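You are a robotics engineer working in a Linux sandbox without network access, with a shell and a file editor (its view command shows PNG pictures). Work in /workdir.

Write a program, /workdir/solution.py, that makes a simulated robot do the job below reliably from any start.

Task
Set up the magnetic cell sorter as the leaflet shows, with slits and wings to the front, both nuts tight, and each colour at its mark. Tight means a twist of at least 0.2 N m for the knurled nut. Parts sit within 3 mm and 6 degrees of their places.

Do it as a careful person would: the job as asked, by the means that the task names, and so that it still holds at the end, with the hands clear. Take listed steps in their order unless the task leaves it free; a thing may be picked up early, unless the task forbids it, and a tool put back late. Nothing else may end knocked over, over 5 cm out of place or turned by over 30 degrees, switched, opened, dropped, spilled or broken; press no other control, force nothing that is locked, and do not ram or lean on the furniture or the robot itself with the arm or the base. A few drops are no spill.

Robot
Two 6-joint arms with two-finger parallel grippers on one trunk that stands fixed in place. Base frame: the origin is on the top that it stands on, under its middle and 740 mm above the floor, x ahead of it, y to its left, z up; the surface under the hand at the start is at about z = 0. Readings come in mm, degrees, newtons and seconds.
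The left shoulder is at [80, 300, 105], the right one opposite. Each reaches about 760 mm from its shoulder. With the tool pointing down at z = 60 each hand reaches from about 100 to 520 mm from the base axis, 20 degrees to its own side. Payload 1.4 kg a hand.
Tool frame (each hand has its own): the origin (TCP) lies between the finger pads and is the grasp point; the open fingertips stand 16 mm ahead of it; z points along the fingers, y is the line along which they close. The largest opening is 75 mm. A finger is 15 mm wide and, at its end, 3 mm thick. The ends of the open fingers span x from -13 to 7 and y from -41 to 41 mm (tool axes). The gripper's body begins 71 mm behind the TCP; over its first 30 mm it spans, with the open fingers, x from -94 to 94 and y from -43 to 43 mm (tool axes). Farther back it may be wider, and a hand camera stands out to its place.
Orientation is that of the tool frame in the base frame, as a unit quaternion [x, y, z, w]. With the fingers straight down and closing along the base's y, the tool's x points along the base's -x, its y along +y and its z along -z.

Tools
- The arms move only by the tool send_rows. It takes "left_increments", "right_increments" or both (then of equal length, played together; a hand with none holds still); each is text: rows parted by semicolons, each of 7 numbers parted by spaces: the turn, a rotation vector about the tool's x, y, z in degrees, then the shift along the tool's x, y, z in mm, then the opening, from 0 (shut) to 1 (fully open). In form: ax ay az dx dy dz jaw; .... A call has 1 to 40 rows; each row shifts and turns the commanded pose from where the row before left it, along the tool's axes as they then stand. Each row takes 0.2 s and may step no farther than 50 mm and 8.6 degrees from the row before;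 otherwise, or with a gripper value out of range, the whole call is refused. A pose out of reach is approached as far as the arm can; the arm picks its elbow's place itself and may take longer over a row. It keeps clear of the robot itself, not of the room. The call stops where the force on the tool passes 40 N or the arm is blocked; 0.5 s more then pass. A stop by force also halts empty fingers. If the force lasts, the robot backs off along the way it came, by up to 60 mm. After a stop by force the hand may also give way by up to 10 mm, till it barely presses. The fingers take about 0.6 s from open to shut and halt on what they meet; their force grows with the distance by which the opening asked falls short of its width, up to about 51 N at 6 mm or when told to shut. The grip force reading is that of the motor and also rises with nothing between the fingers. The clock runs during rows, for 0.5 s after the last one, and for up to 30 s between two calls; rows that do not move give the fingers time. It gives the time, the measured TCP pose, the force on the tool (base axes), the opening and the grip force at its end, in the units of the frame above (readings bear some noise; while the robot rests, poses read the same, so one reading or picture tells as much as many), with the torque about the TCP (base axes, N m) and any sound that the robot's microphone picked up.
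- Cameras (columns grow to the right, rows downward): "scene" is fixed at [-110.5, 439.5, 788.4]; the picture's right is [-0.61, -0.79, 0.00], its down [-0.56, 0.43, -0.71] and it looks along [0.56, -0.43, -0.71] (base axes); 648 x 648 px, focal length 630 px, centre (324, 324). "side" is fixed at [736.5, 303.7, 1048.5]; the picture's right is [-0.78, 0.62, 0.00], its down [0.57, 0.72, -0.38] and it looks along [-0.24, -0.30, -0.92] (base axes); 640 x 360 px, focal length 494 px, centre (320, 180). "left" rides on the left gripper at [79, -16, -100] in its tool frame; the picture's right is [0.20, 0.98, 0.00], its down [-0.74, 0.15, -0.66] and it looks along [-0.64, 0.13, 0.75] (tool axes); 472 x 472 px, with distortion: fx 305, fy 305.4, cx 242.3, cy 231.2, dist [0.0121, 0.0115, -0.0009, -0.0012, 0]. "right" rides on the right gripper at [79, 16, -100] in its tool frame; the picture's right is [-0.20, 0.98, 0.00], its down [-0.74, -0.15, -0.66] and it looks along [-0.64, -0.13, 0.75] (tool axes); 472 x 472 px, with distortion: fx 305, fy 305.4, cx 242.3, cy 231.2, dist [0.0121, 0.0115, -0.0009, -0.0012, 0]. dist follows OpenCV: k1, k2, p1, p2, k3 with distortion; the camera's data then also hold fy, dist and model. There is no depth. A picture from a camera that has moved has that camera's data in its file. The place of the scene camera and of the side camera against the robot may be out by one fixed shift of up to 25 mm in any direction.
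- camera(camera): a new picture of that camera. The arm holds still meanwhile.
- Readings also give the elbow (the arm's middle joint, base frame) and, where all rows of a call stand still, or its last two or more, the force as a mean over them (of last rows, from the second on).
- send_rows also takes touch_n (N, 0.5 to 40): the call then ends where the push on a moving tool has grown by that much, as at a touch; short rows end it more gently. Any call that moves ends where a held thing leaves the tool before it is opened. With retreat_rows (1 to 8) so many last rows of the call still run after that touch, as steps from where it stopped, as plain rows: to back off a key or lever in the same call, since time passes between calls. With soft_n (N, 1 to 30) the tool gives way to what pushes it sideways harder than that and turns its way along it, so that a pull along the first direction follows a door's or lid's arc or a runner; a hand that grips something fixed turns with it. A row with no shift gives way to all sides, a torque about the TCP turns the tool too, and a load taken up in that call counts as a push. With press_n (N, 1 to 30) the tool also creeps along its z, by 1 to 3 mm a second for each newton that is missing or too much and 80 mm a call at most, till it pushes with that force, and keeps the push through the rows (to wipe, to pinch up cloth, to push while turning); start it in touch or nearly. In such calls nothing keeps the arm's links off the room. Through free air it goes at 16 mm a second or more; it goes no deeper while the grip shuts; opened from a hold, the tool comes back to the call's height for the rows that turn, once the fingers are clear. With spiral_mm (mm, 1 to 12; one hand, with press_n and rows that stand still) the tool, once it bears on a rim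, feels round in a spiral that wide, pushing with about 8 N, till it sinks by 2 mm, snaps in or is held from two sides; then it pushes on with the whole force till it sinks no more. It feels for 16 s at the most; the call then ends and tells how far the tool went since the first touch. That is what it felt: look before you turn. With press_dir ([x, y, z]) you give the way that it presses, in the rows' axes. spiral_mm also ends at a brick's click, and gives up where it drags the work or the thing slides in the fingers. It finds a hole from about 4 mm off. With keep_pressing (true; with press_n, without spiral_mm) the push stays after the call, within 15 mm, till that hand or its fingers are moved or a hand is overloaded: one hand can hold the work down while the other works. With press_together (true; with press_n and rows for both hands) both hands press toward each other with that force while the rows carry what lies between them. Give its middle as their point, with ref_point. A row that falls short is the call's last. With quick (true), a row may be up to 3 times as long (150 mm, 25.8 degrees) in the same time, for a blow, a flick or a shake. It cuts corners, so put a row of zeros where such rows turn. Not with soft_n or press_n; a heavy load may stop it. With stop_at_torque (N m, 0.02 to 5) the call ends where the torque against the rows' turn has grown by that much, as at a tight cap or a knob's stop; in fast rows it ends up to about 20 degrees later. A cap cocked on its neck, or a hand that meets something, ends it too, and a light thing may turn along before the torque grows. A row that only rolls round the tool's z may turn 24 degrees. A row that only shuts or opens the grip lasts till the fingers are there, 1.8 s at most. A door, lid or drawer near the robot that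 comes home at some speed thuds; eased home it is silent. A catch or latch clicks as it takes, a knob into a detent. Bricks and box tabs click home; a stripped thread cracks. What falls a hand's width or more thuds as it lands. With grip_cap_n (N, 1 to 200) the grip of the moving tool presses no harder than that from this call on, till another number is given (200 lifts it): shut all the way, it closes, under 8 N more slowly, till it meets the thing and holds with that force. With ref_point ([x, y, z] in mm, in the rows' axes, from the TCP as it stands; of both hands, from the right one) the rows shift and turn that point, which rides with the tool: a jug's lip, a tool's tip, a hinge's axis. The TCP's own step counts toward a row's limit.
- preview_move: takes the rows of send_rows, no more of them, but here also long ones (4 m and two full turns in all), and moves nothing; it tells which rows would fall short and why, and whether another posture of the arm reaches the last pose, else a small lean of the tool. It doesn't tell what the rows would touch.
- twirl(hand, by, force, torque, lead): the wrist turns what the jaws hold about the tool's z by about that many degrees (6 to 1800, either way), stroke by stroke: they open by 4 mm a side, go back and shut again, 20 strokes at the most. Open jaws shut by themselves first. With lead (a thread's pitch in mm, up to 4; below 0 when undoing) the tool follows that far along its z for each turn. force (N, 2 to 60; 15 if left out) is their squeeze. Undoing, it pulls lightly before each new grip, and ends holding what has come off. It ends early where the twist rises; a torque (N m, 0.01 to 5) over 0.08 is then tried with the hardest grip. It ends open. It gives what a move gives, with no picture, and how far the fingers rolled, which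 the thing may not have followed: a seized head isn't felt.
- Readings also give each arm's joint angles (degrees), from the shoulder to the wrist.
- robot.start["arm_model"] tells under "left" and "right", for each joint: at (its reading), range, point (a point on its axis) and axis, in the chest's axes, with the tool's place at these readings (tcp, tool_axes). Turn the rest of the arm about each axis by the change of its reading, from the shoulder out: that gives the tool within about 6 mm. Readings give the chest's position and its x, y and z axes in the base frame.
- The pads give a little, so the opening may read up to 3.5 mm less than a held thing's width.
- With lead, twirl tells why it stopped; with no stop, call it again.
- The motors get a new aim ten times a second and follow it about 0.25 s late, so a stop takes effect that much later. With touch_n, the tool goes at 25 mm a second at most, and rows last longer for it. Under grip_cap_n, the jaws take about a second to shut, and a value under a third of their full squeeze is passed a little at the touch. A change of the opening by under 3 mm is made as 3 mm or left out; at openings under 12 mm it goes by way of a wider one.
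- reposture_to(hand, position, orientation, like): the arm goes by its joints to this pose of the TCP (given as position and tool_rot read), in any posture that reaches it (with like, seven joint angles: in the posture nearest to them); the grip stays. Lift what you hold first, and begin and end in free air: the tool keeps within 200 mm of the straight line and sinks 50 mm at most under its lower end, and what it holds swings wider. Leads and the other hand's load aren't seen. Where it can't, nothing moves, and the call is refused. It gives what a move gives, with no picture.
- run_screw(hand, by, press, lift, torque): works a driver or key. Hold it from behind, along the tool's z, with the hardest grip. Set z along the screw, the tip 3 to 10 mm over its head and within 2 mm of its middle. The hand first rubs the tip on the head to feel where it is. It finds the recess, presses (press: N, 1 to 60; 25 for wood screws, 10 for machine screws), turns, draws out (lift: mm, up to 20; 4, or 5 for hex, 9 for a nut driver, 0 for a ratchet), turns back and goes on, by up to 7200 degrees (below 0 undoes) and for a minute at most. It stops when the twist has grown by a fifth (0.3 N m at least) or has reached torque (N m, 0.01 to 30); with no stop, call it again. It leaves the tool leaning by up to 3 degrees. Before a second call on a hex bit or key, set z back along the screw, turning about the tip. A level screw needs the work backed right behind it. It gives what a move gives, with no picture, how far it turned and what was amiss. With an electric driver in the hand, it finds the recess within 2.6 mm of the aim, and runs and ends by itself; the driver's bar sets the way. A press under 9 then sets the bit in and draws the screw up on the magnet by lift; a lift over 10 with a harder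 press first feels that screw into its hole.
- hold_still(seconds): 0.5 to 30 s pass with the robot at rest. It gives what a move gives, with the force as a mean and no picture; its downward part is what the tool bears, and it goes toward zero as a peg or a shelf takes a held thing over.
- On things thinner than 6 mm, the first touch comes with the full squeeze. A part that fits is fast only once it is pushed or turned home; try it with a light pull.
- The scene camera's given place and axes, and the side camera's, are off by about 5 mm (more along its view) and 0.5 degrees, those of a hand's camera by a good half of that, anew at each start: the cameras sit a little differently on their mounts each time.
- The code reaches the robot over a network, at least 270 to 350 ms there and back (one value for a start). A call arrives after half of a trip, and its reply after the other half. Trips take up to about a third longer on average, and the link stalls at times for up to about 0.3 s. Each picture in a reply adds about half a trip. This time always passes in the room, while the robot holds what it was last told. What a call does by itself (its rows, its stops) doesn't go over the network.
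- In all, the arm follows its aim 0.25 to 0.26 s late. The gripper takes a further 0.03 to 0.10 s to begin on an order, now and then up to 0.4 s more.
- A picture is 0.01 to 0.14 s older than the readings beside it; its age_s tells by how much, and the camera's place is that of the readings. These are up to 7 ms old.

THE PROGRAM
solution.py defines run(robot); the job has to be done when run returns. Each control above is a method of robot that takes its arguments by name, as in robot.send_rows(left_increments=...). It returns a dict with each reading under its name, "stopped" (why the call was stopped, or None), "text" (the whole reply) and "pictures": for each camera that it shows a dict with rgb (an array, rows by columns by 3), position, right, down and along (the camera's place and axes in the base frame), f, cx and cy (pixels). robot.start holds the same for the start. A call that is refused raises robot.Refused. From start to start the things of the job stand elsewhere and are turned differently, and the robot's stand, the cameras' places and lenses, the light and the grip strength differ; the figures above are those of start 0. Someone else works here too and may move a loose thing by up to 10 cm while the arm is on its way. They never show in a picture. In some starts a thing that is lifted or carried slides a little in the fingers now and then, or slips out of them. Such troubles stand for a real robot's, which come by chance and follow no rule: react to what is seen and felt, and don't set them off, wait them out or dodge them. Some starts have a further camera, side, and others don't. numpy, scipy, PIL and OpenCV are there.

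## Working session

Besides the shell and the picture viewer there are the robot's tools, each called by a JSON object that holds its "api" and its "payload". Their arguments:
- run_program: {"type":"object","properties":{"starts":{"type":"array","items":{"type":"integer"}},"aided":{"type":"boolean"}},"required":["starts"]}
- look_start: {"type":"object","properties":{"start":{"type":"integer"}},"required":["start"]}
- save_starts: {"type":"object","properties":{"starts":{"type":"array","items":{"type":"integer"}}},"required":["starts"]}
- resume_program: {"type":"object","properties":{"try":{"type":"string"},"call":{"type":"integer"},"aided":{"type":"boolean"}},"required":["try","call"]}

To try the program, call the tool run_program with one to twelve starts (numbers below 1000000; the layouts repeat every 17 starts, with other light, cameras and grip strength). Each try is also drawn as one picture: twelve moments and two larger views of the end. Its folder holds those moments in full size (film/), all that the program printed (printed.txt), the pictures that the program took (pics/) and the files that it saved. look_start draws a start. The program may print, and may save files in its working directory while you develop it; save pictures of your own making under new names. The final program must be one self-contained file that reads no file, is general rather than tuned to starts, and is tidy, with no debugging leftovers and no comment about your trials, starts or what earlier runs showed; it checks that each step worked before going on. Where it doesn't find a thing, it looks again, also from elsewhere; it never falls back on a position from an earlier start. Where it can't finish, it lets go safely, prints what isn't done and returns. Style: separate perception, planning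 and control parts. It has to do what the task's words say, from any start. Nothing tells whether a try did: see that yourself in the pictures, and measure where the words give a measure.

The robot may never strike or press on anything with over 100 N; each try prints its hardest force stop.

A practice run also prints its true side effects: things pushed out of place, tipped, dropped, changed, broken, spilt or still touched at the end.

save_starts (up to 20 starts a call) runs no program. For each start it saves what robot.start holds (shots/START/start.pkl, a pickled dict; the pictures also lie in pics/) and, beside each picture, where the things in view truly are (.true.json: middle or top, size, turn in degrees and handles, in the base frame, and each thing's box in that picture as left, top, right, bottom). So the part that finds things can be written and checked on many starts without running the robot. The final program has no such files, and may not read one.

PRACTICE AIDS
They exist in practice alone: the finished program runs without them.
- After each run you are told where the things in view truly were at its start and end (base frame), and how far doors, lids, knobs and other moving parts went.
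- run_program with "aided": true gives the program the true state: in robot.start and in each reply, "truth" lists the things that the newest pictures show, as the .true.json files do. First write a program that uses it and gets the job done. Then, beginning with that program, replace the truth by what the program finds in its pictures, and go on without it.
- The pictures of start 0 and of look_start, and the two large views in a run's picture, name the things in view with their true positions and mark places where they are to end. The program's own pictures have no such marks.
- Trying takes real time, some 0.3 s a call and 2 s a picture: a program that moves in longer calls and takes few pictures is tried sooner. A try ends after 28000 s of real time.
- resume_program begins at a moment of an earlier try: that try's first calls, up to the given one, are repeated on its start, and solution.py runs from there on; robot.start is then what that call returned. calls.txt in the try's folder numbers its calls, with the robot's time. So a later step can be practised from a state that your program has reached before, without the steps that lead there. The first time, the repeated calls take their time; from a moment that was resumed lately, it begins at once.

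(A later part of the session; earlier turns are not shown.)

```bash
cd /workdir && cat src/a_kin.py src/b_shape.py src/c_parts.py
```

```text
from functools import lru_cache
from typing import NamedTuple

import cv2
import numpy as np
from scipy.optimize import linear_sum_assignment
from scipy.sparse.csgraph import dijkstra
from scipy.spatial import ConvexHull
from scipy.spatial.transform import Rotation as Rot

UP = np.array([0.0, 0.0, 1.0])
HANDS = ("left", "right")


# ---------------------------------------------------------------- geometry

def unit(v):
    v = np.asarray(v, float)
    return v / np.linalg.norm(v, axis=-1, keepdims=True)


def wrap(deg):
    return (deg + 180.0) % 360.0 - 180.0


def axis_rot(axis, deg):
    """Rotation matrices about the coordinate axis 0, 1 or 2."""
    a = np.radians(np.asarray(deg, float))
    i, j = (axis + 1) % 3, (axis + 2) % 3
    R = np.zeros(a.shape + (3, 3))
    R[..., axis, axis] = 1.0
    R[..., i, i] = R[..., j, j] = np.cos(a)
    R[..., j, i] = np.sin(a)
    R[..., i, j] = -np.sin(a)
    return R


def pose(R=None, p=(0.0, 0.0, 0.0)):
    """Homogeneous transforms; broadcasts over leading axes."""
    R = np.eye(3) if R is None else np.asarray(R, float)
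    p = np.asarray(p, float)
    T = np.zeros(np.broadcast_shapes(R.shape[:-2], p.shape[:-1]) + (4, 4))
    T[..., :3, :3] = R
    T[..., :3, 3] = p
    T[..., 3, 3] = 1.0
    return T


def flat_pose(x, y, yaw, z=0.0):
    return pose(axis_rot(2, yaw), (x, y, z))


def inv(T):
    Rt = np.swapaxes(T[..., :3, :3], -1, -2)
    return pose(Rt, -(Rt @ T[..., :3, 3:])[..., 0])


def apply(T, pts):
    return np.asarray(pts, float) @ T[:3, :3].T + T[:3, 3]


def carry(T, pts):
    """A list of points under each of many transforms."""
    return pts @ np.swapaxes(T[..., :3, :3], -1, -2) + T[..., None, :3, 3]


def shifted(T, d):
    T = np.array(T, float)
    T[..., :3, 3] += d
    return T


def rotvec(R):
    return np.degrees(cv2.Rodrigues(np.ascontiguousarray(R[:3, :3]))[0].ravel())


def from_rotvec(deg):
    return cv2.Rodrigues(np.radians(np.asarray(deg, float)))[0]


def twist(v):
    return pose(from_rotvec(v[3:]), v[:3])


def untwist(T):
    return np.concatenate([T[:3, 3], rotvec(T)])


def adjoint(T):
    """Carries a small motion (mm, degrees) from the frame T to the frame that T is given in."""
    A = np.zeros((6, 6))
    A[:3, :3] = A[3:, 3:] = T[:3, :3]
    x, y, z = np.radians(T[:3, 3])
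    A[:3, 3:] = np.array([[0, -z, y], [z, 0, -x], [-y, x, 0]]) @ T[:3, :3]
    return A


def yaw_of(T):
    return float(np.degrees(np.arctan2(T[1, 0] - T[0, 1], T[0, 0] + T[1, 1])))


def read_pose(reply, hand):
    return pose(Rot.from_quat(reply[hand + "_tool_rot"]).as_matrix(), reply[hand + "_position"])


def tool_rot(heading, tilt):
    """Tool axes with level jaws, the fingers leaning from straight down toward the heading."""
    return axis_rot(2, heading) @ axis_rot(1, 180.0 - np.asarray(tilt, float))


def blend(A, B, s):
    return pose(A[:3, :3] @ from_rotvec(s * rotvec(A[:3, :3].T @ B[:3, :3])),
                (1 - s) * A[:3, 3] + s * B[:3, 3])


# -------------------------------------------------------------- kinematics

class Kinematics:
    """One arm. Joints: swing, shoulder, elbow, pitch, yaw, roll, in degrees as read."""

    SHOULDER_OUT, UPPER, FORE, FORE_BEND = 20.0, 264.03, 252.24, 13.76
    WRIST, HAND, CRANK = 74.0, 166.3, 44.0
    LOW = np.array([-148.0, -88.0, 22.0, -88.0, 20.0, -118.0])
    HIGH = np.array([173.0, 118.0, 172.0, 88.0, 160.0, 118.0])

    def __init__(self, hand):
        self.sign = 1.0 if hand == "right" else -1.0
        self.root = np.array([60.0, -300.0 * self.sign, 105.0])

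    def chain(self, q):
        """Shoulder, elbow, pitch joint and yaw joint as points, and the tool pose."""
        q = np.asarray(q, float)
        swing = axis_rot(2, self.sign * q[..., 0])
        shoulder = self.root + self.SHOULDER_OUT * swing[..., :, 0]
        elbow = shoulder + self.UPPER * (swing @ axis_rot(1, q[..., 1]))[..., :, 2]
        pitch = elbow + self.FORE * (swing @ axis_rot(1, q[..., 1] + q[..., 2] - self.FORE_BEND))[..., :, 2]
        R = swing @ axis_rot(1, q[..., 1] + q[..., 2] + q[..., 3])
        yaw = pitch + self.WRIST * R[..., :, 2]
        R = R @ axis_rot(0, self.sign * (q[..., 4] - 90.0)) @ axis_rot(2, self.sign * q[..., 5])
        return shoulder, elbow, pitch, yaw, pose(R, yaw + self.HAND * R[..., :, 2] + self.CRANK * R[..., :, 0])

    def forward(self, q):
        return self.chain(q)[4]

    def axes(self, q):
        """A point on each joint's axis, the axes' directions, and the tool pose."""
        shoulder, elbow, pitch, yaw, T = self.chain(q)
        level = axis_rot(2, self.sign * q[0])[:, 1]
        across = np.cross(level, (yaw - pitch) / self.WRIST)
        return (np.array([self.root, shoulder, elbow, pitch, yaw, yaw]),
                np.array([self.sign * UP, level, level, level, self.sign * across, self.sign * T[:3, 2]]), T)

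    def gravity(self, q, load=0.0):
        """Torque of the arm's weight and of a load (kg) about each joint, in N m."""
        at, along, T = self.axes(q)
        middles = np.array([(at[1] + at[2]) / 2, (at[2] + at[3]) / 2, (at[3] + 3 * at[4]) / 4,
                            apply(T, (-40.0, 0.0, -106.0)), T[:3, 3]])
        borne = np.array([1.47, 0.98, 0.47, 1.0, load]) * (np.array([1, 2, 3, 5, 5]) >= np.arange(6)[:, None])
        lever = borne @ middles - borne.sum(1)[:, None] * at
        return 9.81e-3 * (lever[:, 0] * along[:, 1] - lever[:, 1] * along[:, 0])

    def inverse(self, T):
        """Joint angles, and the least room in degrees to a limit (negative: out of reach)."""
        R = T[..., :3, :3]
        w = T[..., :3, 3] - self.HAND * R[..., :, 2] - self.CRANK * R[..., :, 0] - self.root
        swing = np.degrees(np.arctan2(w[..., 1], w[..., 0]))
        L = axis_rot(2, -swing) @ R
        total = np.degrees(np.arctan2(L[..., 0, 2], L[..., 2, 2]))
        total = np.where(total < -45.0, total + 360.0, total)
        yaw = -np.degrees(np.arcsin(np.clip(L[..., 1, 2], -1, 1)))
        roll = np.degrees(np.arctan2(L[..., 1, 0], L[..., 1, 1]))
        r = np.hypot(w[..., 0], w[..., 1]) - self.SHOULDER_OUT - self.WRIST * np.sin(np.radians(total))
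        h = w[..., 2] - self.WRIST * np.cos(np.radians(total))
        d = np.hypot(r, h)
        bend = np.arccos(np.clip((d * d - self.UPPER ** 2 - self.FORE ** 2) / (2 * self.UPPER * self.FORE), -1, 1))
        shoulder = np.degrees(np.arctan2(r, h) - np.arctan2(self.FORE * np.sin(bend), self.UPPER + self.FORE * np.cos(bend)))
        elbow = np.degrees(bend) + self.FORE_BEND
        q = np.stack([self.sign * swing, shoulder, elbow, total - shoulder - elbow,
                      90.0 + self.sign * yaw, self.sign * roll], -1)
        return q, self.room(q)

    def room(self, q):
        return np.minimum(q - self.LOW, self.HIGH - q).min(-1)

    RADII = np.array([50, 55, 42, 42, 42, 42, 50, 45, 40, 40, 40, 40, 42, 38, 42, 33, 33, 48, 48, 30, 22, 22.0])
    STATIC, LIMB, WRIST_ON = slice(0, 6), slice(2, 17), slice(13, None)

    def spheres(self, q):
        """Middles of the spheres (of RADII) that cover the arm from its foot to its fingers, and the tool pose."""
        shoulder, elbow, pitch, yaw, T = self.chain(q)
        level = axis_rot(2, self.sign * np.asarray(q)[..., 0])[..., :, 1]
        bend = elbow + 0.057 * (pitch - elbow) + 0.231 * np.cross(pitch - elbow, level)
        motor = yaw + 68.0 * np.cross(yaw - pitch, level) / self.WRIST
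        hand = np.array([(-44, 0, -135), (-44, 0, -100), (-41, -32, -72), (-41, 32, -72), (-12, 0, -20),
                         (35, 9 * self.sign, -121), (86, 17.5 * self.sign, -108)], float)
        points = ([shoulder * (1, 1, 0.35)] + [shoulder + s * (elbow - shoulder) for s in np.linspace(0, 1, 6)]
                  + [bend + s * (pitch - bend) for s in np.linspace(0, 1, 6)] + [yaw, motor])
        return np.concatenate([np.stack(points, -2), carry(T, hand)], -2), T


# ------------------------------------------------------------ shape models

TONES = {
    "red": (1.0, -0.5, -0.5), "purple": (0.3, -1.0, 0.7), "green": (-0.6, 1.0, -0.4),
    "blue": (-0.9, -0.1, 1.0), "orange": (1.0, -0.1, -0.9), "yellow": (0.6, 0.4, -1.0),
    "brass": (0.7, 0.3, -1.0), "dark": (-0.33, -0.34, -0.33), "light": (0.33, 0.34, 0.33),
    "any": (0.0, 0.0, 0.0),
}


class Shape:
    """Solids for hiding and clearance, and the outlines that a camera sees of them.

    An outline point is a row of: place, tangent, outward direction, tone of the inner side, weight.
    """

    STEP = 2.5

    def __init__(self):
        self.hulls, self.drums, self.cones, self.solids = [], [], [], []
        self.corners, self._ball = np.zeros((0, 3)), None
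        self.points, self.front, self.back = np.zeros((0, 13)), np.zeros((0, 3)), np.zeros((0, 3))

    def _add(self, P, along, out, tone, weight, front, back):
        n = len(P)
        full = lambda v: np.broadcast_to(np.asarray(v, float), (n, 3))
        rows = np.hstack([P, full(along), full(out), full(TONES[tone]), np.full((n, 1), weight)])
        self.points = np.vstack([self.points, rows])
        self.front = np.vstack([self.front, full(front)])
        self.back = np.vstack([self.back, full(back)])

    def line(self, a, b, out, tone, front=(0, 0, 0), back=(0, 0, 0), weight=1.0, trim=1.2):
        """An edge that shows while the face `front` looks at the camera and the face `back` does not."""
        a, b = np.array(a, float), np.array(b, float)
        length = np.linalg.norm(b - a)
        s = np.linspace(trim, length - trim, max(2, int(length / self.STEP)))[:, None]
        self._add(a + s * (b - a) / length, (b - a) / length, out, tone, weight, front, back)

    def patch(self, lo, hi, z, tone, weight=1.0, sides="xXyY"):
        (x0, y0), (x1, y1) = lo, hi
        for side, a, b, out in (("y", (x0, y0), (x1, y0), (0, -1, 0)), ("Y", (x0, y1), (x1, y1), (0, 1, 0)),
                                ("x", (x0, y0), (x0, y1), (-1, 0, 0)), ("X", (x1, y0), (x1, y1), (1, 0, 0))):
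            if side in sides:
                self.line((*a, z), (*b, z), out, tone, front=UP, weight=weight)

    def ring(self, x, y, z, r, tone, weight=1.0, front=UP, back=None, out=None):
        """A level circle; `front`, `back` and `out` may be "wall" for the outward radial direction."""
        a = np.linspace(0, 2 * np.pi, max(12, int(4 * np.pi * r / self.STEP)), endpoint=False)
        radial = np.stack([np.cos(a), np.sin(a), 0 * a], 1)
        pick = lambda v, default: radial if isinstance(v, str) else default if v is None else v
        self._add(radial * r + (x, y, z), np.cross(UP, radial), pick(out, radial), tone, weight,
                  pick(front, (0, 0, 0)), pick(back, (0, 0, 0)))

    def hull(self, corners):
        """A convex solid."""
        self.hulls.append(self._solid(corners))

    def _solid(self, corners):
        planes = np.unique(ConvexHull(corners).equations.round(4), axis=0)
        self.solids.append((np.array(corners, float), planes))
        self.corners = np.vstack([self.corners, corners])
        return planes

    def box(self, lo, hi, tone=None, weight=1.0, foot=1.0, trim=1.2):
        ends = np.array([lo, hi], float)
        self.hull([(x, y, z) for x in ends[:, 0] for y in ends[:, 1] for z in ends[:, 2]])
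        if tone is None:
            return
        for k in range(3):
            i, j = (k + 1) % 3, (k + 2) % 3
            for si in (0, 1):
                for sj in (0, 1):
                    a, b = ends.copy()
                    a[i] = b[i] = ends[si, i]
                    a[j] = b[j] = ends[sj, j]
                    ni, nj = np.eye(3)[i] * (2 * si - 1), np.eye(3)[j] * (2 * sj - 1)
                    w = weight * (foot if min(ni[2], nj[2]) < 0 else 1.0)
                    if w > 0:
                        self.line(a, b, ni + nj, tone, ni, nj, w, trim)
                        self.line(a, b, ni + nj, tone, nj, ni, w, trim)

    def drum(self, x, y, z0, z1, r, tone=None, weight=1.0, top=1.0, foot=1.0):
        """An upright cylinder."""
        self.drums.append((x, y, z0, z1, r))
        self._solid([(x + 1.03 * r * np.cos(a), y + 1.03 * r * np.sin(a), z)
                     for a in np.radians(np.arange(0, 360, 30)) for z in (z0, z1)])
        if tone is None:
            return
        self.cones.append((x, y, z0, z1, r, TONES[tone], weight))
        for z, face, w in ((z1, UP, top), (z0, -UP, foot)):
            if w > 0:
                self.ring(x, y, z, r, tone, weight * w, front=face, back="wall")
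                self.ring(x, y, z, r, tone, weight * w, front="wall", back=face, out=face)

    def ball(self):
        """Middle and radius of a sphere round the solids."""
        if self._ball is None:
            middle = (self.corners.min(0) + self.corners.max(0)) / 2
            self._ball = middle, np.linalg.norm(self.corners - middle, axis=1).max()
        return self._ball

    def skin(self, spacing):
        """Points on the solids' surfaces, about this far apart."""
        found = []
        for corners, _ in self.solids:
            for a, b, c in corners[ConvexHull(corners).simplices]:
                n = int(2 * max(np.linalg.norm(b - a), np.linalg.norm(c - a), np.linalg.norm(c - b)) / spacing) + 1
                i, j = np.nonzero(np.add.outer(np.arange(n + 1), np.arange(n + 1)) <= n)
                found.append(a + np.outer(i, b - a) / n + np.outer(j, c - a) / n)
        points = np.vstack([self.corners] + found)
        return points[np.unique((points / spacing).round(), axis=0, return_index=True)[1]]

    def outline(self, eye):
        """The outline points that face a camera at `eye`, in the shape's frame."""
        view = eye - self.points[:, :3]
        dist = np.linalg.norm(view, axis=1)
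        shown = ((view * self.front).sum(1) > 0.06 * dist) | ~self.front.any(1)
        rows = [self.points[shown & ((view * self.back).sum(1) <= 0)]]
        for x, y, z0, z1, r, tone, weight in self.cones:
            d = np.hypot(eye[0] - x, eye[1] - y)
            if d < 2 * r:
                continue
            z = np.linspace(z0 + 1, z1 - 1, max(3, int((z1 - z0) / self.STEP)))
            for side in (-1, 1):
                a = np.arctan2(eye[1] - y, eye[0] - x) + side * np.arccos(r / d)
                out = np.array([np.cos(a), np.sin(a), 0.0])
                row = np.tile([x + r * out[0], y + r * out[1], 0, *UP, *out, *tone, weight], (len(z), 1))
                row[:, 2] = z
                rows.append(row)
        return np.vstack(rows)

    def hides(self, eye, P, grow=0.0):
        """Which of the points lie behind the shape's solids, seen from `eye`."""
        d = P - eye
        d = np.where(np.abs(d) < 1e-9, 1e-9, d)
        hidden = np.zeros(len(P), bool)
        for planes in self.hulls:
            rate = d @ planes[:, :3].T
            t = (grow - planes[:, 3] - planes[:, :3] @ eye) / np.where(np.abs(rate) < 1e-9, 1e-9, rate)
            hidden |= np.where(rate <= -1e-9, t, 0).max(1) < np.where(rate > -1e-9, t, 1).min(1).clip(max=1)
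        a = d[:, 0] ** 2 + d[:, 1] ** 2
        for x, y, z0, z1, r in self.drums:
            b = (d[:, 0] * (x - eye[0]) + d[:, 1] * (y - eye[1])) / a
            q = b * b - ((x - eye[0]) ** 2 + (y - eye[1]) ** 2 - (r + grow) ** 2) / a
            half = np.sqrt(np.maximum(q, 0))
            t0, t1 = (z0 - grow - eye[2]) / d[:, 2], (z1 + grow - eye[2]) / d[:, 2]
            near, far = np.maximum(b - half, np.minimum(t0, t1)), np.minimum(b + half, np.maximum(t0, t1))
            hidden |= (q > 0) & (near < far) & (near < 1) & (far > 0)
        return hidden

    def distance(self, P):
        """Distance of points from the solids, negative inside."""
        best = np.full(P.shape[:-1], np.inf)
        for planes in self.hulls:
            best = np.minimum(best, (P @ planes[:, :3].T + planes[:, 3]).max(-1))
        for x, y, z0, z1, r in self.drums:
            a, b = np.hypot(P[..., 0] - x, P[..., 1] - y) - r, np.maximum(z0 - P[..., 2], P[..., 2] - z1)
            best = np.minimum(best, np.hypot(np.maximum(a, 0), np.maximum(b, 0)) + np.minimum(np.maximum(a, b), 0))
        return best


# ------------------------------------------------------ the sorter's parts
# Each part's frame has its origin in the middle of its underside, z up and the front toward -y.

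COLOURS = ("green", "orange", "blue", "yellow")
PITCH, HOLDER_PITCH = 40.0, 44.0
BASE_TOP, FRAME_TOP, SEAT_Y = 12.0, 18.4, -2.5
BAR_HOLE_Y, BAR_SLOT_Y = 10.0, -3.0
POST_X, POST_Y, POST_SHOULDER, POST_TOP = 98.0, 10.4, 109.0, 154.0
RACK_TOP, BAR_TOP, NUT_TOP, TUBE_TOP, COLUMN_TOP, STRAINER_TOP = 36.0, 30.0, 16.0, 75.0, 93.0, 28.0


def slot_x(index, pitch=PITCH):
    return (index - 1.5) * pitch


def stand_shape(order=COLOURS):
    s = Shape()
    s.order = order
    s.box((-117.3, -56.7, 0), (117.3, 56.7, BASE_TOP), "dark", foot=0)
    for i, colour in enumerate(order):
        s.patch((slot_x(i) - 12.3, -48.1), (slot_x(i) + 12.3, -33.5), BASE_TOP + 0.2, colour)
    for x in (-POST_X, POST_X):
        s.drum(x, POST_Y, BASE_TOP, POST_SHOULDER, 6.9, "any", 0.5, top=0.6, foot=0)
        s.drum(x, POST_Y, POST_SHOULDER, POST_TOP, 3.9, "any", 0.5, top=0, foot=0)
    s.patch((-83.8, -26.1), (83.8, 21.2), FRAME_TOP, "light", 0.5)
    s.patch((-79.8, -22.1), (79.8, 17.2), FRAME_TOP, "dark", 0.5)
    return s


def rack_shape():
    s = Shape()
    s.box((-78.1, -18.6, 0), (78.1, 18.6, RACK_TOP), "red", trim=3)
    for i in range(4):
        s.ring(slot_x(i), 0, RACK_TOP, 6.4, "dark")
    return s


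def bar_shape():
    s = Shape()
    s.box((-111.2, -17.3, 0), (111.2, 17.3, BAR_TOP), "purple")
    for x in (-POST_X, POST_X):
        s.ring(x, BAR_HOLE_Y, BAR_TOP, 4.3, "dark")
    for i in range(4):
        s.patch((slot_x(i) - 4.5, BAR_SLOT_Y - 4.5), (slot_x(i) + 4.5, BAR_SLOT_Y + 4.5), BAR_TOP, "dark", sides="xXY")
    return s


def nut_shape():
    s = Shape()
    s.drum(0, 0, 0, NUT_TOP, 11.65, "brass")
    s.ring(0, 0, NUT_TOP, 4.0, "dark")
    return s


def tube_shape(colour):
    s = Shape()
    s.drum(0, 0, 41.6, 69.3, 5.9, colour, top=0)
    s.ring(0, 0, 69.3, 5.9, colour, front="wall", out=UP)
    s.drum(0, 0, 0, TUBE_TOP, 5.4)
    return s


def column_shape():
    s = Shape()
    s.drum(0, 0, 44.0, COLUMN_TOP - 2, 7.7, "any", 0.6, top=0, foot=0.5)
    s.ring(0, 0, COLUMN_TOP - 0.5, 8.7, "any", 0.6)
    s.drum(0, 0, 0, 44.0, 4.0)
    return s


def strainer_shape(colour):
    s = Shape()
    s.drum(0, 0, 11.3, STRAINER_TOP, 10.9, colour, foot=0.5)
    s.drum(0, 0, 0, 11.3, 5.1, colour, 0.5, top=0)
    return s


def holder_shape(y0, y1, top, holes=False):
    s = Shape()
    s.box((-87.8, y0, 0), (87.8, y1, top))
    s.patch((-87.8, y0), (87.8, y1), top, "light")
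    for i in range(4 if holes else 0):
        s.ring(slot_x(i, HOLDER_PITCH), 0, top, 6.5, "dark", 2.0)
    return s


def on_leaflet(x, up):
    """A place on the leaflet's face, from its distances along and up that face."""
    return np.array([x, 0.5 * up, 2.5 + 0.866 * up])


def leaflet_shape():
    s = Shape()
    s.STEP = 7.0
    s.hull([(x, y, z) for x in (-209, 209) for y, z in ((0, 0), (0, 2.4), (150.5, 263), (191, 0))])
    face, up, along = np.array([0, -0.866, 0.5]), np.array([0, 0.5, 0.866]), np.array([1.0, 0, 0])
    for (x0, u0), (x1, u1), tone, weight in (((-209, 0), (209, 301), "light", 0.7), ((72, 15), (193, 77), "dark", 2.0)):
        for a, b, out in (((x0, u0), (x1, u0), -up), ((x0, u1), (x1, u1), up),
                          ((x0, u0), (x0, u1), -along), ((x1, u0), (x1, u1), along)):
            s.line(on_leaflet(*a), on_leaflet(*b), out, tone, front=face, weight=weight)
    return s


# ------------------------------------------------------- the robot's shape

@lru_cache(maxsize=None)
def gripper_shape(width):
    """The gripper's solids and its fingers' outline, in the tool frame."""
    s = Shape()
    s.STEP = 1.5
    knuckle = [(6, 0, -12), (-22, 0, -12), (6, 7.7, -12), (-22, 7.7, -12)]
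    tip = knuckle + [(6, 0, 15.3), (-7.5, 0, 15.3), (6, 3, 15.3), (-7.5, 3, 15.3)]
    root = knuckle + [(7, 23, -48), (9, 25, -70), (9, 3, -70), (-64, 3, -70), (-64, 25, -70)]
    for side in (-1, 1):
        at = lambda *points: (np.array(points, float) + (0, width / 2, 0)) * (1, side, 1)
        out = np.array([0.0, side, 0.0])
        s.hull(at(*tip))
        s.hull(at(*root))
        s.line(*at((5.58, 2.84, 15.13), (5.49, 7.66, -11.75)), out, "dark", trim=2)
        s.line(*at((5.49, 7.66, -11.75), (5.95, 21.13, -45)), out, "dark", trim=4)
        s.line(*at((-7.03, -0.28, 15.13), (-57.6, 2.64, -42)), -out, "dark", trim=4)
        s.line(*at((5.58, 0.9, 15.13), (5.58, 1.8, 15.13)), UP, "dark", weight=3, trim=0)
    s.box((-87, -max(45, width / 2 + 33), -90), (5, max(45, width / 2 + 33), -62))
    s.drum(-44, 0, -166, -90, 31)
    return s


@lru_cache(maxsize=None)
def trunk_shape():
    s = Shape()
    s.drum(0, 0, 0, 45, 60)
    s.box((-160, -45, 0), (40, 45, 700))
    for y in (-300, 300):
        s.box((22, y - 102, 0), (98, y + 102, 6))
    return s


def limb_shape(kin, q):
    """The arm from its foot to the wrist, generously."""
    shoulder, elbow, pitch, yaw, T = kin.chain(q)
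    joints = [kin.root * (1, 1, 0), shoulder, elbow, pitch, yaw, apply(T, (-kin.CRANK, 0, -130))]
    ball = 48.0 * unit([(x, y, z) for x in (-1, 0, 1) for y in (-1, 0, 1) for z in (-1, 0, 1) if (x + y + z) % 2])
    s = Shape()
    for a, b in zip(joints, joints[1:]):
        s.hull(np.vstack([a + ball, b + ball]))
    return s
```

```bash
cd /workdir && cat src/d_picture.py src/e_world.py
```

```text
# ---------------------------------------------------- perception: pictures

HUES = {"red": (-12, 10), "orange": (11, 31), "yellow": (33, 58), "brass": (33, 52),
        "green": (95, 165), "blue": (200, 238), "purple": (248, 290)}


class Picture:
    """An undistorted, white-balanced picture with the camera's stated pose."""

    GREY = 150.0

    def __init__(self, name, data):
        self.name = name
        self.f = np.array([data["f"], data.get("fy", data["f"])], float)
        self.c = np.array([data["cx"], data["cy"]], float) - 0.5
        axes = np.stack([data["right"], data["down"], data["along"]], 1)
        self.stated = pose(Rot.from_matrix(axes).as_matrix(), data["position"])
        rgb = np.asarray(data["rgb"], np.float32)
        self.size = np.array(rgb.shape[1::-1])
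        if data.get("dist") is not None:
            K = np.array([[self.f[0], 0, self.c[0]], [0, self.f[1], self.c[1]], [0, 0, 1]])
            maps = cv2.initUndistortRectifyMap(K, np.asarray(data["dist"], float), None, K,
                                               rgb.shape[1::-1], cv2.CV_32FC1)
            rgb = cv2.remap(rgb, *maps, cv2.INTER_CUBIC, borderMode=cv2.BORDER_REPLICATE)
        self.rgb = rgb
        self._hsv = self._slopes = None

    def project(self, X):
        """Pixels of points given in the camera's frame."""
        return self.c + self.f * X[..., :2] / np.maximum(X[..., 2:], 1e-3)

    def rays(self, uv):
        n = (np.asarray(uv, float) - self.c) / self.f
        return np.concatenate([n, np.ones_like(n[..., :1])], -1)

    def sees(self, X, border=5):
        uv = self.project(X)
        return (X[..., 2] > 20) & (uv >= border).all(-1) & (uv <= self.size - 1 - border).all(-1)

    def sample(self, uv, image=None):
        """Colours at an array (rows, columns, 2) of pixels."""
        uv = np.asarray(uv, np.float32)
        return cv2.remap(self.rgb if image is None else image, uv[..., 0], uv[..., 1], cv2.INTER_LINEAR,
                         borderMode=cv2.BORDER_REPLICATE)

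    def table_colour(self, T):
        """The colour of the bare table top, or None where too little of it shows."""
        grid = np.mgrid[60:800:8, -280:260:8, 0:1].reshape(3, -1).T
        X = apply(inv(T), grid)
        X = X[self.sees(X)]
        if len(X) < 60:
            return None
        rgb = self.sample(self.project(X)[None])[0]
        top = rgb.max(1)
        rgb = rgb[(top > 75) & (top < 240) & (rgb.min(1) > 0.62 * top)]
        return np.median(rgb, 0) if len(rgb) > 40 else None

    def balance(self, grey):
        self.rgb = (self.rgb * (self.GREY / grey)).astype(np.float32)
        self._hsv = self._slopes = None

    def mask(self, colour, least=0.3):
        if self._hsv is None:
            self._hsv = cv2.cvtColor(cv2.GaussianBlur(np.maximum(self.rgb, 0), (0, 0), 0.6), cv2.COLOR_RGB2HSV)
        hue, sat, val = np.moveaxis(self._hsv, -1, 0)
        lo, hi = HUES[colour]
        return ((hue - lo) % 360 < hi - lo) & (sat > least) & (sat * val > 16)

    def blobs(self, colour, least=0.3, area=6):
        """Pixel lists of the connected patches of a colour."""
        n, labels, stats, _ = cv2.connectedComponentsWithStats(self.mask(colour, least).astype(np.uint8))
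        found = []
        for k in np.flatnonzero(stats[1:, 4] >= area) + 1:
            x, y, w, h = stats[k, :4]
            found.append(np.argwhere(labels[y:y + h, x:x + w] == k)[:, ::-1] + (x, y))
        return found

    def normals(self, X, along, out):
        """Pixels and outward picture normals of outline points given in the camera's frame."""
        uv = self.project(X)
        t = self.project(X + 0.5 * along) - uv
        t /= np.linalg.norm(t, axis=1, keepdims=True) + 1e-9
        n = np.stack([t[:, 1], -t[:, 0]], 1)
        return uv, n * np.where(((self.project(X + 0.5 * out) - uv) * n).sum(1) < 0, -1, 1)[:, None]

    def agreement(self, uv, n, tone, shifts):
        """How well the expected colour steps show at the outline points, for each shift of them all."""
        if self._slopes is None:
            smooth = cv2.GaussianBlur(self.rgb, (0, 0), 1.0)
            self._slopes = [cv2.Sobel(smooth, -1, dx, 1 - dx, scale=-0.25) for dx in (1, 0)]
        at = uv[:, None] + shifts[None]
        drop = sum(self.sample(at, self._slopes[k]) * n[:, k, None, None] for k in (0, 1))
        strength = np.where(tone.any(1)[:, None], (drop * tone[:, None]).sum(-1), np.abs(drop.mean(-1)))
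        return strength / (np.abs(strength) + 14.0)

    def edges(self, uv, n, tone, reach):
        """Offset along each normal of the best matching edge, a weight from 0 to 1, and which side is lighter."""
        s = np.arange(-reach - 2, reach + 2.01, 0.5)
        line = uv[:, None] + s[None, :, None] * n[:, None]
        t = np.stack([-n[:, 1], n[:, 0]], 1)[:, None]
        rgb = sum(self.sample(line + k * t) for k in (-1.0, 0.0, 1.0)) / 3
        drop = sum(w * (rgb[:, 4 - k:len(s) - 4 - k] - rgb[:, 4 + k:len(s) - 4 + k])
                   for k, w in ((1, 0.35), (2, 0.45), (3, 0.2)))
        strength = np.where(tone.any(1)[:, None], (drop * tone[:, None]).sum(-1), np.abs(drop).mean(-1))
        s, inner = s[4:-4], strength[:, 1:-1]
        peak = (inner >= strength[:, :-2]) & (inner > strength[:, 2:]) & (inner > 0)
        score = np.where(peak, np.sqrt(np.abs(inner)) * np.exp(-0.5 * (s[1:-1] / (0.8 * reach)) ** 2), 0)
        k, i = score.argmax(1) + 1, np.arange(len(uv))
        a, b, c = strength[i, k - 1], strength[i, k], strength[i, k + 1]
        offset = s[k] + 0.25 * np.clip((a - c) / np.minimum(a - 2 * b + c, -1e-6), -1, 1)
        weight = np.where(score.max(1) > 0, np.clip((b - 3.0) / 9.0, 0, 1), 0)
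        return offset, weight, np.tanh(drop[i, k].mean(-1) / 30.0)


# ----------------------------------------------- perception: the world model

class Belief:
    """A joint Gaussian over small corrections to everything that is estimated."""

    SIZE = 260

    def __init__(self):
        self.P = np.zeros((self.SIZE, self.SIZE))
        self.owners, self.used = [], 0

    def add(self, owner, size):
        block = slice(self.used, self.used + size)
        self.owners.append((owner, block))
        self.used += size
        return block

    def zeros(self):
        return np.zeros((6, self.SIZE))

    def reset(self, block, sigma):
        self.P[block] = self.P[:, block] = 0
        self.widen(block, sigma)

    def widen(self, block, sigma):
        sigma = np.asarray(sigma, float)
        self.P[block, block] += np.diag(sigma ** 2) if sigma.ndim == 1 else sigma

    def replace(self, block, J):
        """The block's error becomes J times the present errors."""
        self.P[block] = J @ self.P
        self.P[:, block] = self.P @ J.T

    def update(self, measure, H, g):
        """Take in the likelihood exp(g'y - y'Hy/2), where measure() gives y and its Jacobian."""
        done = np.zeros(self.SIZE)
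        for _ in range(4):
            y, J = measure()
            PJ = self.P @ J.T
            K = PJ @ np.linalg.inv(np.eye(len(H)) + H @ J @ PJ)
            step = K @ (g - H @ (y - J @ done)) - done
            for owner, block in self.owners:
                owner.correct(step[block])
            done += step
            if np.abs(step).max() < 0.3:
                break
        self.P -= K @ H @ PJ.T
        self.P = (self.P + self.P.T) / 2


class FixedCamera:
    SIGMA = (14, 14, 14, 0.6, 0.6, 0.6)

    def __init__(self, belief, stated):
        self.belief, self.T, self.block = belief, stated, belief.add(self, 6)
        self.forget()

    def forget(self):
        self.belief.reset(self.block, self.SIGMA)

    def correct(self, step):
        self.T = self.T @ twist(step)

    def camera(self):
        J = self.belief.zeros()
        J[:, self.block] = adjoint(self.T)
        return self.T, J


class ArmModel:
    """Where an arm truly is: its readings plus the errors of its foot, its joints and its camera mount.

    Each joint has five error terms: offset, gain, give under weight, play, and a part that fades with posture.
    """

    MIDDLE = np.array([20.0, 20.0, 85.0, 60.0, 90.0, 0.0])
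    USUAL = np.array([[0, 0.3, -1.0, 0.7, -0.2, 0], [0, 0.27, -0.12, 0, -0.1, 0], [0, 0.05, 0.27, 0.38, 0.6, 0],
                      [-0.11, -0.05, -0.02, -0.02, -0.04, -0.03], [0, 0, 0, 0, 0, 0]], float)
    SPREAD = np.array([[0.6, 0.8, 1.2, 1.8, 1.3, 2.4], [0.1, 0.3, 0.3, 0.4, 0.3, 0.1], [0, 0.1, 0.15, 0.3, 0.4, 0.2],
                       [0.04, 0.03, 0.02, 0.03, 0.04, 0.04], [0.04, 0.04, 0.05, 0.07, 0.07, 0.07]], float)
    USUAL_FOOT, FOOT = (3.0, 0.0, -2.0, 0.0, -1.0, 0.0), (7, 3, 2.5, 0.25, 0.35, 0.3)
    MOUNT = (1.5, 1.5, 3.6, 0.25, 0.2, 0.2)
    PLAY = 0.13

    def __init__(self, belief, hand, reading, camera):
        self.belief, self.hand, self.kin = belief, hand, Kinematics(hand)
        root = pose(p=self.kin.root)
        self.foot, self.terms = root @ twist(self.USUAL_FOOT) @ inv(root), self.USUAL.copy()
        self.stated_mount = inv(reading) @ camera
        self.mount = self.stated_mount
        self.q, self.side = self.kin.inverse(reading)[0], np.zeros(6)
        self.width, self.load = 75.0, 0.0
        self.block = belief.add(self, 42)
        self.fading = slice(self.block.stop - 6, self.block.stop)
        self.forget()

    def forget(self):
        self.belief.reset(self.block, np.concatenate([self.FOOT, self.MOUNT, self.SPREAD.ravel()]))

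    def correct(self, step):
        root = pose(p=self.kin.root)
        self.foot = self.foot @ root @ twist(step[:6]) @ inv(root)
        self.mount = self.mount @ twist(step[6:12])
        self.terms += step[12:].reshape(5, 6)

    def side_after(self, path):
        """On which side of its play each joint stands after going through these joint angles."""
        side, q = self.side, self.q
        for to in path:
            side, q = np.clip(side + (to - q) / self.PLAY, -1, 1), to
        return side

    def moved(self, q, side):
        keep = np.exp(-np.linalg.norm(q - self.q) / 25.0)
        self.terms[4] *= keep
        self.belief.P[self.fading] *= keep
        self.belief.P[:, self.fading] *= keep
        self.belief.widen(self.fading, self.SPREAD[4] * np.sqrt(1 - keep ** 2))
        self.q, self.side = q, side

    def factors(self, q, side):
        return np.array([np.ones(6), (q - self.MIDDLE) / 57.3, self.kin.gravity(q, self.load), side, np.ones(6)])

    def error(self, q, side):
        return (self.terms * self.factors(q, side)).sum(0)

    def true_joints(self):
        return self.q + self.error(self.q, self.side)

    def reading_for(self, q):
        """What the joints read when they truly stand at q."""
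        return q - self.error(q - self.terms[0], self.side)

    def pose(self):
        return self.foot @ self.kin.forward(self.true_joints())

    def frame(self):
        """The tool's true pose, and how it moves (in the base frame) with each error."""
        factors = self.factors(self.q, self.side)
        at, along, T = self.kin.axes(self.q + (self.terms * factors).sum(0))
        screws = adjoint(self.foot) @ np.vstack([np.radians(np.cross(at, along)).T, along.T])
        J = self.belief.zeros()
        J[:, self.block] = np.hstack([adjoint(self.foot @ pose(p=self.kin.root)), np.zeros((6, 6))]
                                     + [screws * f for f in factors])
        return self.foot @ T, J

    def camera(self):
        T, J = self.frame()
        J[:, self.block.start + 6:self.block.start + 12] = adjoint(T @ self.mount)
        return T @ self.mount, J


class Thing:
    """A rigid thing whose pose is given in the frame of its parent: the table (None), a thing or an arm."""

    def __init__(self, belief, kind, shape, colour=None):
        self.belief, self.kind, self.shape, self.colour = belief, kind, shape, colour
        self.name = f"{colour} {kind}" if kind in ("tube", "strainer") else kind
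        self.parent = self.local = None
        self.block = belief.add(self, 6)

    @property
    def known(self):
        return self.local is not None

    @property
    def small(self):
        return self.kind in ("tube", "strainer", "nut", "column")

    @property
    def held(self):
        return isinstance(self.parent, ArmModel) or (self.parent is not None and self.parent.held)

    def correct(self, step):
        if self.known and step.any():
            self.local = self.local @ twist(step)

    def pose(self):
        return self.local if self.parent is None else self.parent.pose() @ self.local

    def frame(self):
        T, J = (np.eye(4), self.belief.zeros()) if self.parent is None else self.parent.frame()
        T = T @ self.local
        J[:, self.block] = adjoint(T)
        return T, J

    def put(self, parent, local, sigma):
        """Start afresh from a pose; sigma is given along the parent's axes."""
        self.parent, self.local = parent, np.array(local, float)
        self.belief.reset(self.block, np.zeros(6))
        self.loosen(sigma)

    def loosen(self, sigma):
        turn = adjoint(pose(self.local[:3, :3].T))
        self.belief.widen(self.block, turn @ np.diag(np.square(sigma, dtype=float)) @ turn.T)

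    def hand_to(self, parent):
        """Keep the pose, but from now on move with another parent."""
        T, J = self.frame()
        P, JP = (np.eye(4), self.belief.zeros()) if parent is None else parent.frame()
        self.belief.replace(self.block, adjoint(inv(T)) @ (J - JP))
        self.parent, self.local = parent, inv(P) @ T


def relative(frame, of):
    """The pose of one frame in another, with the Jacobian along its own axes."""
    (C, JC), (T, JT) = frame(), of()
    return inv(C) @ T, adjoint(inv(T)) @ (JT - JC)


class Fit:
    """A shape's outline matched to the edges of a picture, from a pose A (camera frame) with covariance S."""

    NOISE, NUISANCE = 0.45, np.array([0.15, 0.15, 0.2, 0.35])

    def __init__(self, picture, shape, A, S, shown):
        self.picture, self.shape, self.A, self.shown = picture, shape, A, shown
        self.S = S + np.diag([1e-4] * 6)
        self.start, self.weight = A, np.zeros(0)
        self.quality = self.count = self.share = self.surprise = 0.0
        if self.choose_points():
            doubt = self.doubt(self.S)
            if doubt > 1.3:
                doubt = self.search()
            for reach in [r for r in (9.0, 6.0, 4.0) if r < 3.5 * doubt] + [3.0, 2.0, 2.0]:
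                if reach > 2.0 and not self.choose_points():
                    break
                self.refine(reach)

    def choose_points(self):
        points = self.shape.outline(inv(self.A)[:3, 3])
        self.points = points[self.shown(self.A, points[:, :3])]
        self.share = len(self.points) / max(len(points), 1)
        if len(self.points) < 8:
            self.quality = self.count = 0.0
            return False
        self.linearise()
        return True

    def linearise(self):
        R, P = self.A[:3, :3], self.points
        X = apply(self.A, P[:, :3])
        self.uv, self.n = self.picture.normals(X, P[:, 3:6] @ R.T, P[:, 6:9] @ R.T)
        self.J = self.slopes(X, P[:, :3], self.n)
        self.weight = P[:, 12] * np.clip(Shape.STEP * self.picture.f[0] / X[:, 2] / 3.0, 0.3, 1.3)

    def slopes(self, X, P, n):
        """Pixels moved along n for each small motion of the shape."""
        nf = n * self.picture.f
        g = np.column_stack([nf / X[:, 2:], -(nf * X[:, :2]).sum(1) / X[:, 2] ** 2]) @ self.A[:3, :3]
        return np.hstack([g, np.radians(np.cross(P, g))])

    def doubt(self, S):
        return float(np.sqrt(np.percentile(((self.J @ S) * self.J).sum(1), 85)))

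    def search(self):
        """Slide the outline over the picture to where it agrees best; gives the doubt that is left, in pixels."""
        middle = np.tile(self.points[:, :3].mean(0), (2, 1))
        J = self.slopes(apply(self.A, middle), middle, np.eye(2))
        spread = J @ self.S @ J.T + 0.5 * np.eye(2)
        radius = min(3.2 * np.sqrt(np.linalg.eigvalsh(spread)[1]), 40.0)
        steps = np.arange(-16, 17) * max(1.0, radius / 16)
        shifts = np.stack(np.meshgrid(steps, steps), -1).reshape(-1, 2)
        far = ((shifts @ np.linalg.inv(spread)) * shifts).sum(1)
        shifts, far = shifts[far < 11], far[far < 11]
        some = slice(None, None, len(self.uv) // 110 + 1)
        score = self.weight[some] @ self.picture.agreement(self.uv[some], self.n[some], self.points[some, 9:12], shifts)
        gain = self.S @ J.T @ np.linalg.inv(spread)
        self.A = self.A @ twist(gain @ shifts[(score / self.weight[some].sum() - 0.004 * far).argmax()])
        return self.doubt(self.S - gain @ J @ self.S)

    def refine(self, reach):
        self.linearise()
        offset, clear, lighter = self.picture.edges(self.uv, self.n, self.points[:, 9:12], reach)
        J = np.column_stack([self.J, self.n, np.ones(len(offset)), lighter])
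        prior = np.zeros((10, 10))
        prior[:6, :6], prior[6:, 6:] = np.linalg.inv(self.S), np.diag(self.NUISANCE ** -2)
        away = np.concatenate([untwist(inv(self.start) @ self.A), np.zeros(4)])
        x = np.zeros(10)
        for scale in (0.6, 0.35, 0.25):
            w = self.weight * clear / (1 + ((offset - J @ x) / (scale * reach)) ** 2) ** 1.5 / self.NOISE ** 2
            H, g = J.T @ (J * w[:, None]), J.T @ (w * offset)
            x = np.linalg.solve(H + prior, g - prior @ away)
        self.A = self.A @ twist(x[:6])
        self.residual, self.used = offset - J @ x, w
        self.count = self.weight @ (clear * (np.abs(self.residual) < 1.0))
        self.quality = self.count / self.weight.sum()
        self.surprise = float((away + x)[:6] @ prior[:6, :6] @ (away + x)[:6])
        spare = H[:6, 6:] @ np.linalg.inv((H + prior)[6:, 6:])
        self.H = H[:6, :6] - spare @ H[6:, :6]
        self.g = g[:6] - spare @ g[6:] - self.H @ x[:6]

    def verdict(self, small):
        """True where the shape is there, False where it should show but does not, else None."""
        if self.quality > 0.55 and self.count > (7 if small else 25) and self.surprise < 22:
            return True
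        if self.share > 0.5 and self.weight.sum() > (9 if small else 40) and (self.quality < 0.4 or self.surprise >= 22):
            return False
        return None

    def score(self):
        """Matched outline less unmatched outline."""
        return self.count * (2 - 1 / self.quality) if self.quality else -np.inf

    def likelihood(self):
        """Information and gradient about the fitted pose, allowing for flaws in the shape."""
        turn = min(0.4, 12.0 / self.shape.ball()[1])
        soften = np.linalg.inv(np.eye(6) + self.H @ np.diag(np.square([0.12] * 3 + [turn] * 3)))
        H = soften @ self.H
        return (H + H.T) / 2, soften @ self.g


class View:
    """A picture, and how the arms stood when it was taken."""

    def __init__(self, picture, arms):
        self.picture, self.name = picture, picture.name
        self.stance = {hand: (arm.q, arm.side, arm.width, arm.load) for hand, arm in arms.items()}
        self.T = picture.stated


class World:
    """The estimate of the arms, the cameras and the things on the table."""

    def __init__(self, start):
        self.belief = belief = Belief()
        pictures = {name: Picture(name, data) for name, data in start["pictures"].items()}
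        self.arms = {hand: ArmModel(belief, hand, read_pose(start, hand), pictures[hand].stated) for hand in HANDS}
        self.cameras = {name: self.arms.get(name) or FixedCamera(belief, p.stated) for name, p in pictures.items()}
        self.greys = {}
        self.stand, self.rack = Thing(belief, "stand", stand_shape()), Thing(belief, "rack", rack_shape())
        self.bar = Thing(belief, "bar", bar_shape())
        self.nuts = [Thing(belief, "nut", nut_shape()) for _ in range(2)]
        self.tubes = [Thing(belief, "tube", tube_shape(c), c) for c in COLOURS]
        self.columns = [Thing(belief, "column", column_shape()) for _ in range(4)]
        self.strainers = [Thing(belief, "strainer", strainer_shape(c), c) for c in COLOURS]
        self.tube_holder = Thing(belief, "tube holder", holder_shape(-18.7, 18.7, 29.1))
        self.column_holder = Thing(belief, "column holder", holder_shape(-14.6, 21.3, 49.2))
        self.spare_holder = Thing(belief, "spare holder", holder_shape(-19.0, 19.0, 16.0, True))
        self.leaflet = Thing(belief, "leaflet", leaflet_shape())
        self.things = [self.stand, self.bar, self.rack, self.column_holder, self.tube_holder, self.spare_holder,
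                       *self.tubes, *self.strainers, *self.nuts, *self.columns, self.leaflet]
        self.ground = np.zeros((0, 3))
        self.table = np.array([(x, y, 0.0) for x in (20, 100) for y in (-395, 395)])
        for arm in self.arms.values():
            self.claim(arm.kin.spheres(arm.q)[0], 58.0)
            self.claim([arm.kin.root], 115.0)

    def claim(self, points, margin):
        """Count the room round these points as part of the work place."""
        ring = margin * axis_rot(2, np.arange(0, 360, 30))[:, :, 0]
        ground = np.vstack([self.ground, (np.asarray(points)[:, None] + ring).reshape(-1, 3)])
        self.ground = ground[ConvexHull(ground[:, :2]).vertices]

    def known(self):
        return [t for t in self.things if t.known]

    def view(self, name, data):
        picture = Picture(name, data)
        if name in self.arms:
            arm = self.arms[name]
            arm.moved(arm.kin.inverse(picture.stated @ inv(arm.stated_mount))[0], arm.side)
        view = View(picture, self.arms)
        view.T = self.cameras[name].camera()[0]
        grey = picture.table_colour(view.T)
        if grey is not None:
            self.greys[name] = grey
        picture.balance(self.greys.get(name, np.full(3, Picture.GREY)))
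        return view

    def recall(self, view):
        """Put the arms' models back to how they stood for a view."""
        for hand, (q, side, width, load) in view.stance.items():
            arm = self.arms[hand]
            arm.moved(q, side)
            arm.width, arm.load = width, load
        view.T = self.cameras[view.name].camera()[0]

    def screens(self, view):
        """Everything that can hide something in a view: (thing, shape, pose in the camera's frame)."""
        back = inv(view.T)
        found = [(t, t.shape, back @ t.pose()) for t in self.known()]
        for hand, arm in self.arms.items():
            found.append((arm, gripper_shape(round(arm.width)), back @ arm.pose()))
            if hand != view.name:
                found.append((arm, limb_shape(arm.kin, arm.true_joints()), back @ arm.foot))
        return [(owner, shape, inv(A), apply(A, shape.ball()[0]), shape.ball()[1]) for owner, shape, A in found]

    @staticmethod
    def clear(picture, screens, X, but=None):
        """Which points (camera frame) lie in the picture with nothing in front of them."""
        ok = picture.sees(X)
        rays, depth = unit(X), np.linalg.norm(X, axis=1)
        for owner, shape, back, middle, radius in screens:
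            along = rays @ middle
            near = ok & (middle @ middle - along ** 2 < (radius + 3) ** 2) & (along - radius < depth)
            if owner is not but and near.any():
                ok[near] = ~shape.hides(back[:3, 3], apply(back, X[near]), 1.0)
        return ok

    def shown(self, view, thing, screens):
        return lambda A, P: (self.clear(view.picture, screens, apply(A, P), thing)
                             & ~thing.shape.hides(inv(A)[:3, 3], P, -0.4))

    def fit(self, view, thing, screens, guess=None, sigma=None):
        """Match a thing where it is believed to be, or else at a guessed pose in the base frame."""
        camera = self.cameras[view.name].camera
        A, J = relative(camera, thing.frame if guess is None else lambda: (guess, self.belief.zeros()))
        S = 2.0 * J @ self.belief.P @ J.T
        if guess is not None:
            turn = adjoint(pose(guess[:3, :3].T))
            S[:2] = S[:, :2] = 0
            S += turn @ np.diag(np.square(sigma, dtype=float)) @ turn.T
        return Fit(view.picture, thing.shape, A, S, self.shown(view, thing, screens))

    def plausible(self, view, thing, fit):
        """Whether a match that was found without the belief's help agrees with it."""
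        A, J = relative(self.cameras[view.name].camera, thing.frame)
        H, y = fit.likelihood()[0], untwist(inv(fit.A) @ A)
        return y @ np.linalg.solve(np.eye(6) + 2.0 * H @ J @ self.belief.P @ J.T, H @ y) < 25

    def accept(self, view, thing, fit):
        camera = self.cameras[view.name].camera

        def measure():
            A, J = relative(camera, thing.frame)
            return untwist(inv(fit.A) @ A), J

        self.belief.update(measure, *fit.likelihood())
        view.T = camera()[0]

    def sight_fingers(self, view):
        """The open fingers tell how the hand's camera sits on its mount."""
        arm = self.arms.get(view.name)
        if arm is not None and arm.width > 74:
            A, J = relative(arm.camera, arm.frame)
            fit = Fit(view.picture, gripper_shape(75), A, 2.0 * J @ self.belief.P @ J.T,
                      lambda A, P: view.picture.sees(apply(A, P)))
            if fit.quality > 0.6:
                self.accept(view, arm, fit)

    def observe(self, view, things):
        """Take in what a view shows of these things; gives for each True (seen), False (not there) or None."""
        self.recall(view)
        verdict, screens = {}, None
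        for thing in things:
            if thing.known:
                screens = screens or self.screens(view)
                fit = self.fit(view, thing, screens)
                verdict[thing] = fit.verdict(thing.small)
                if verdict[thing]:
                    before = view.T
                    self.accept(view, thing, fit)
                    screens = screens if np.abs(untwist(inv(before) @ view.T)).max() < 0.3 else None
        return verdict
```

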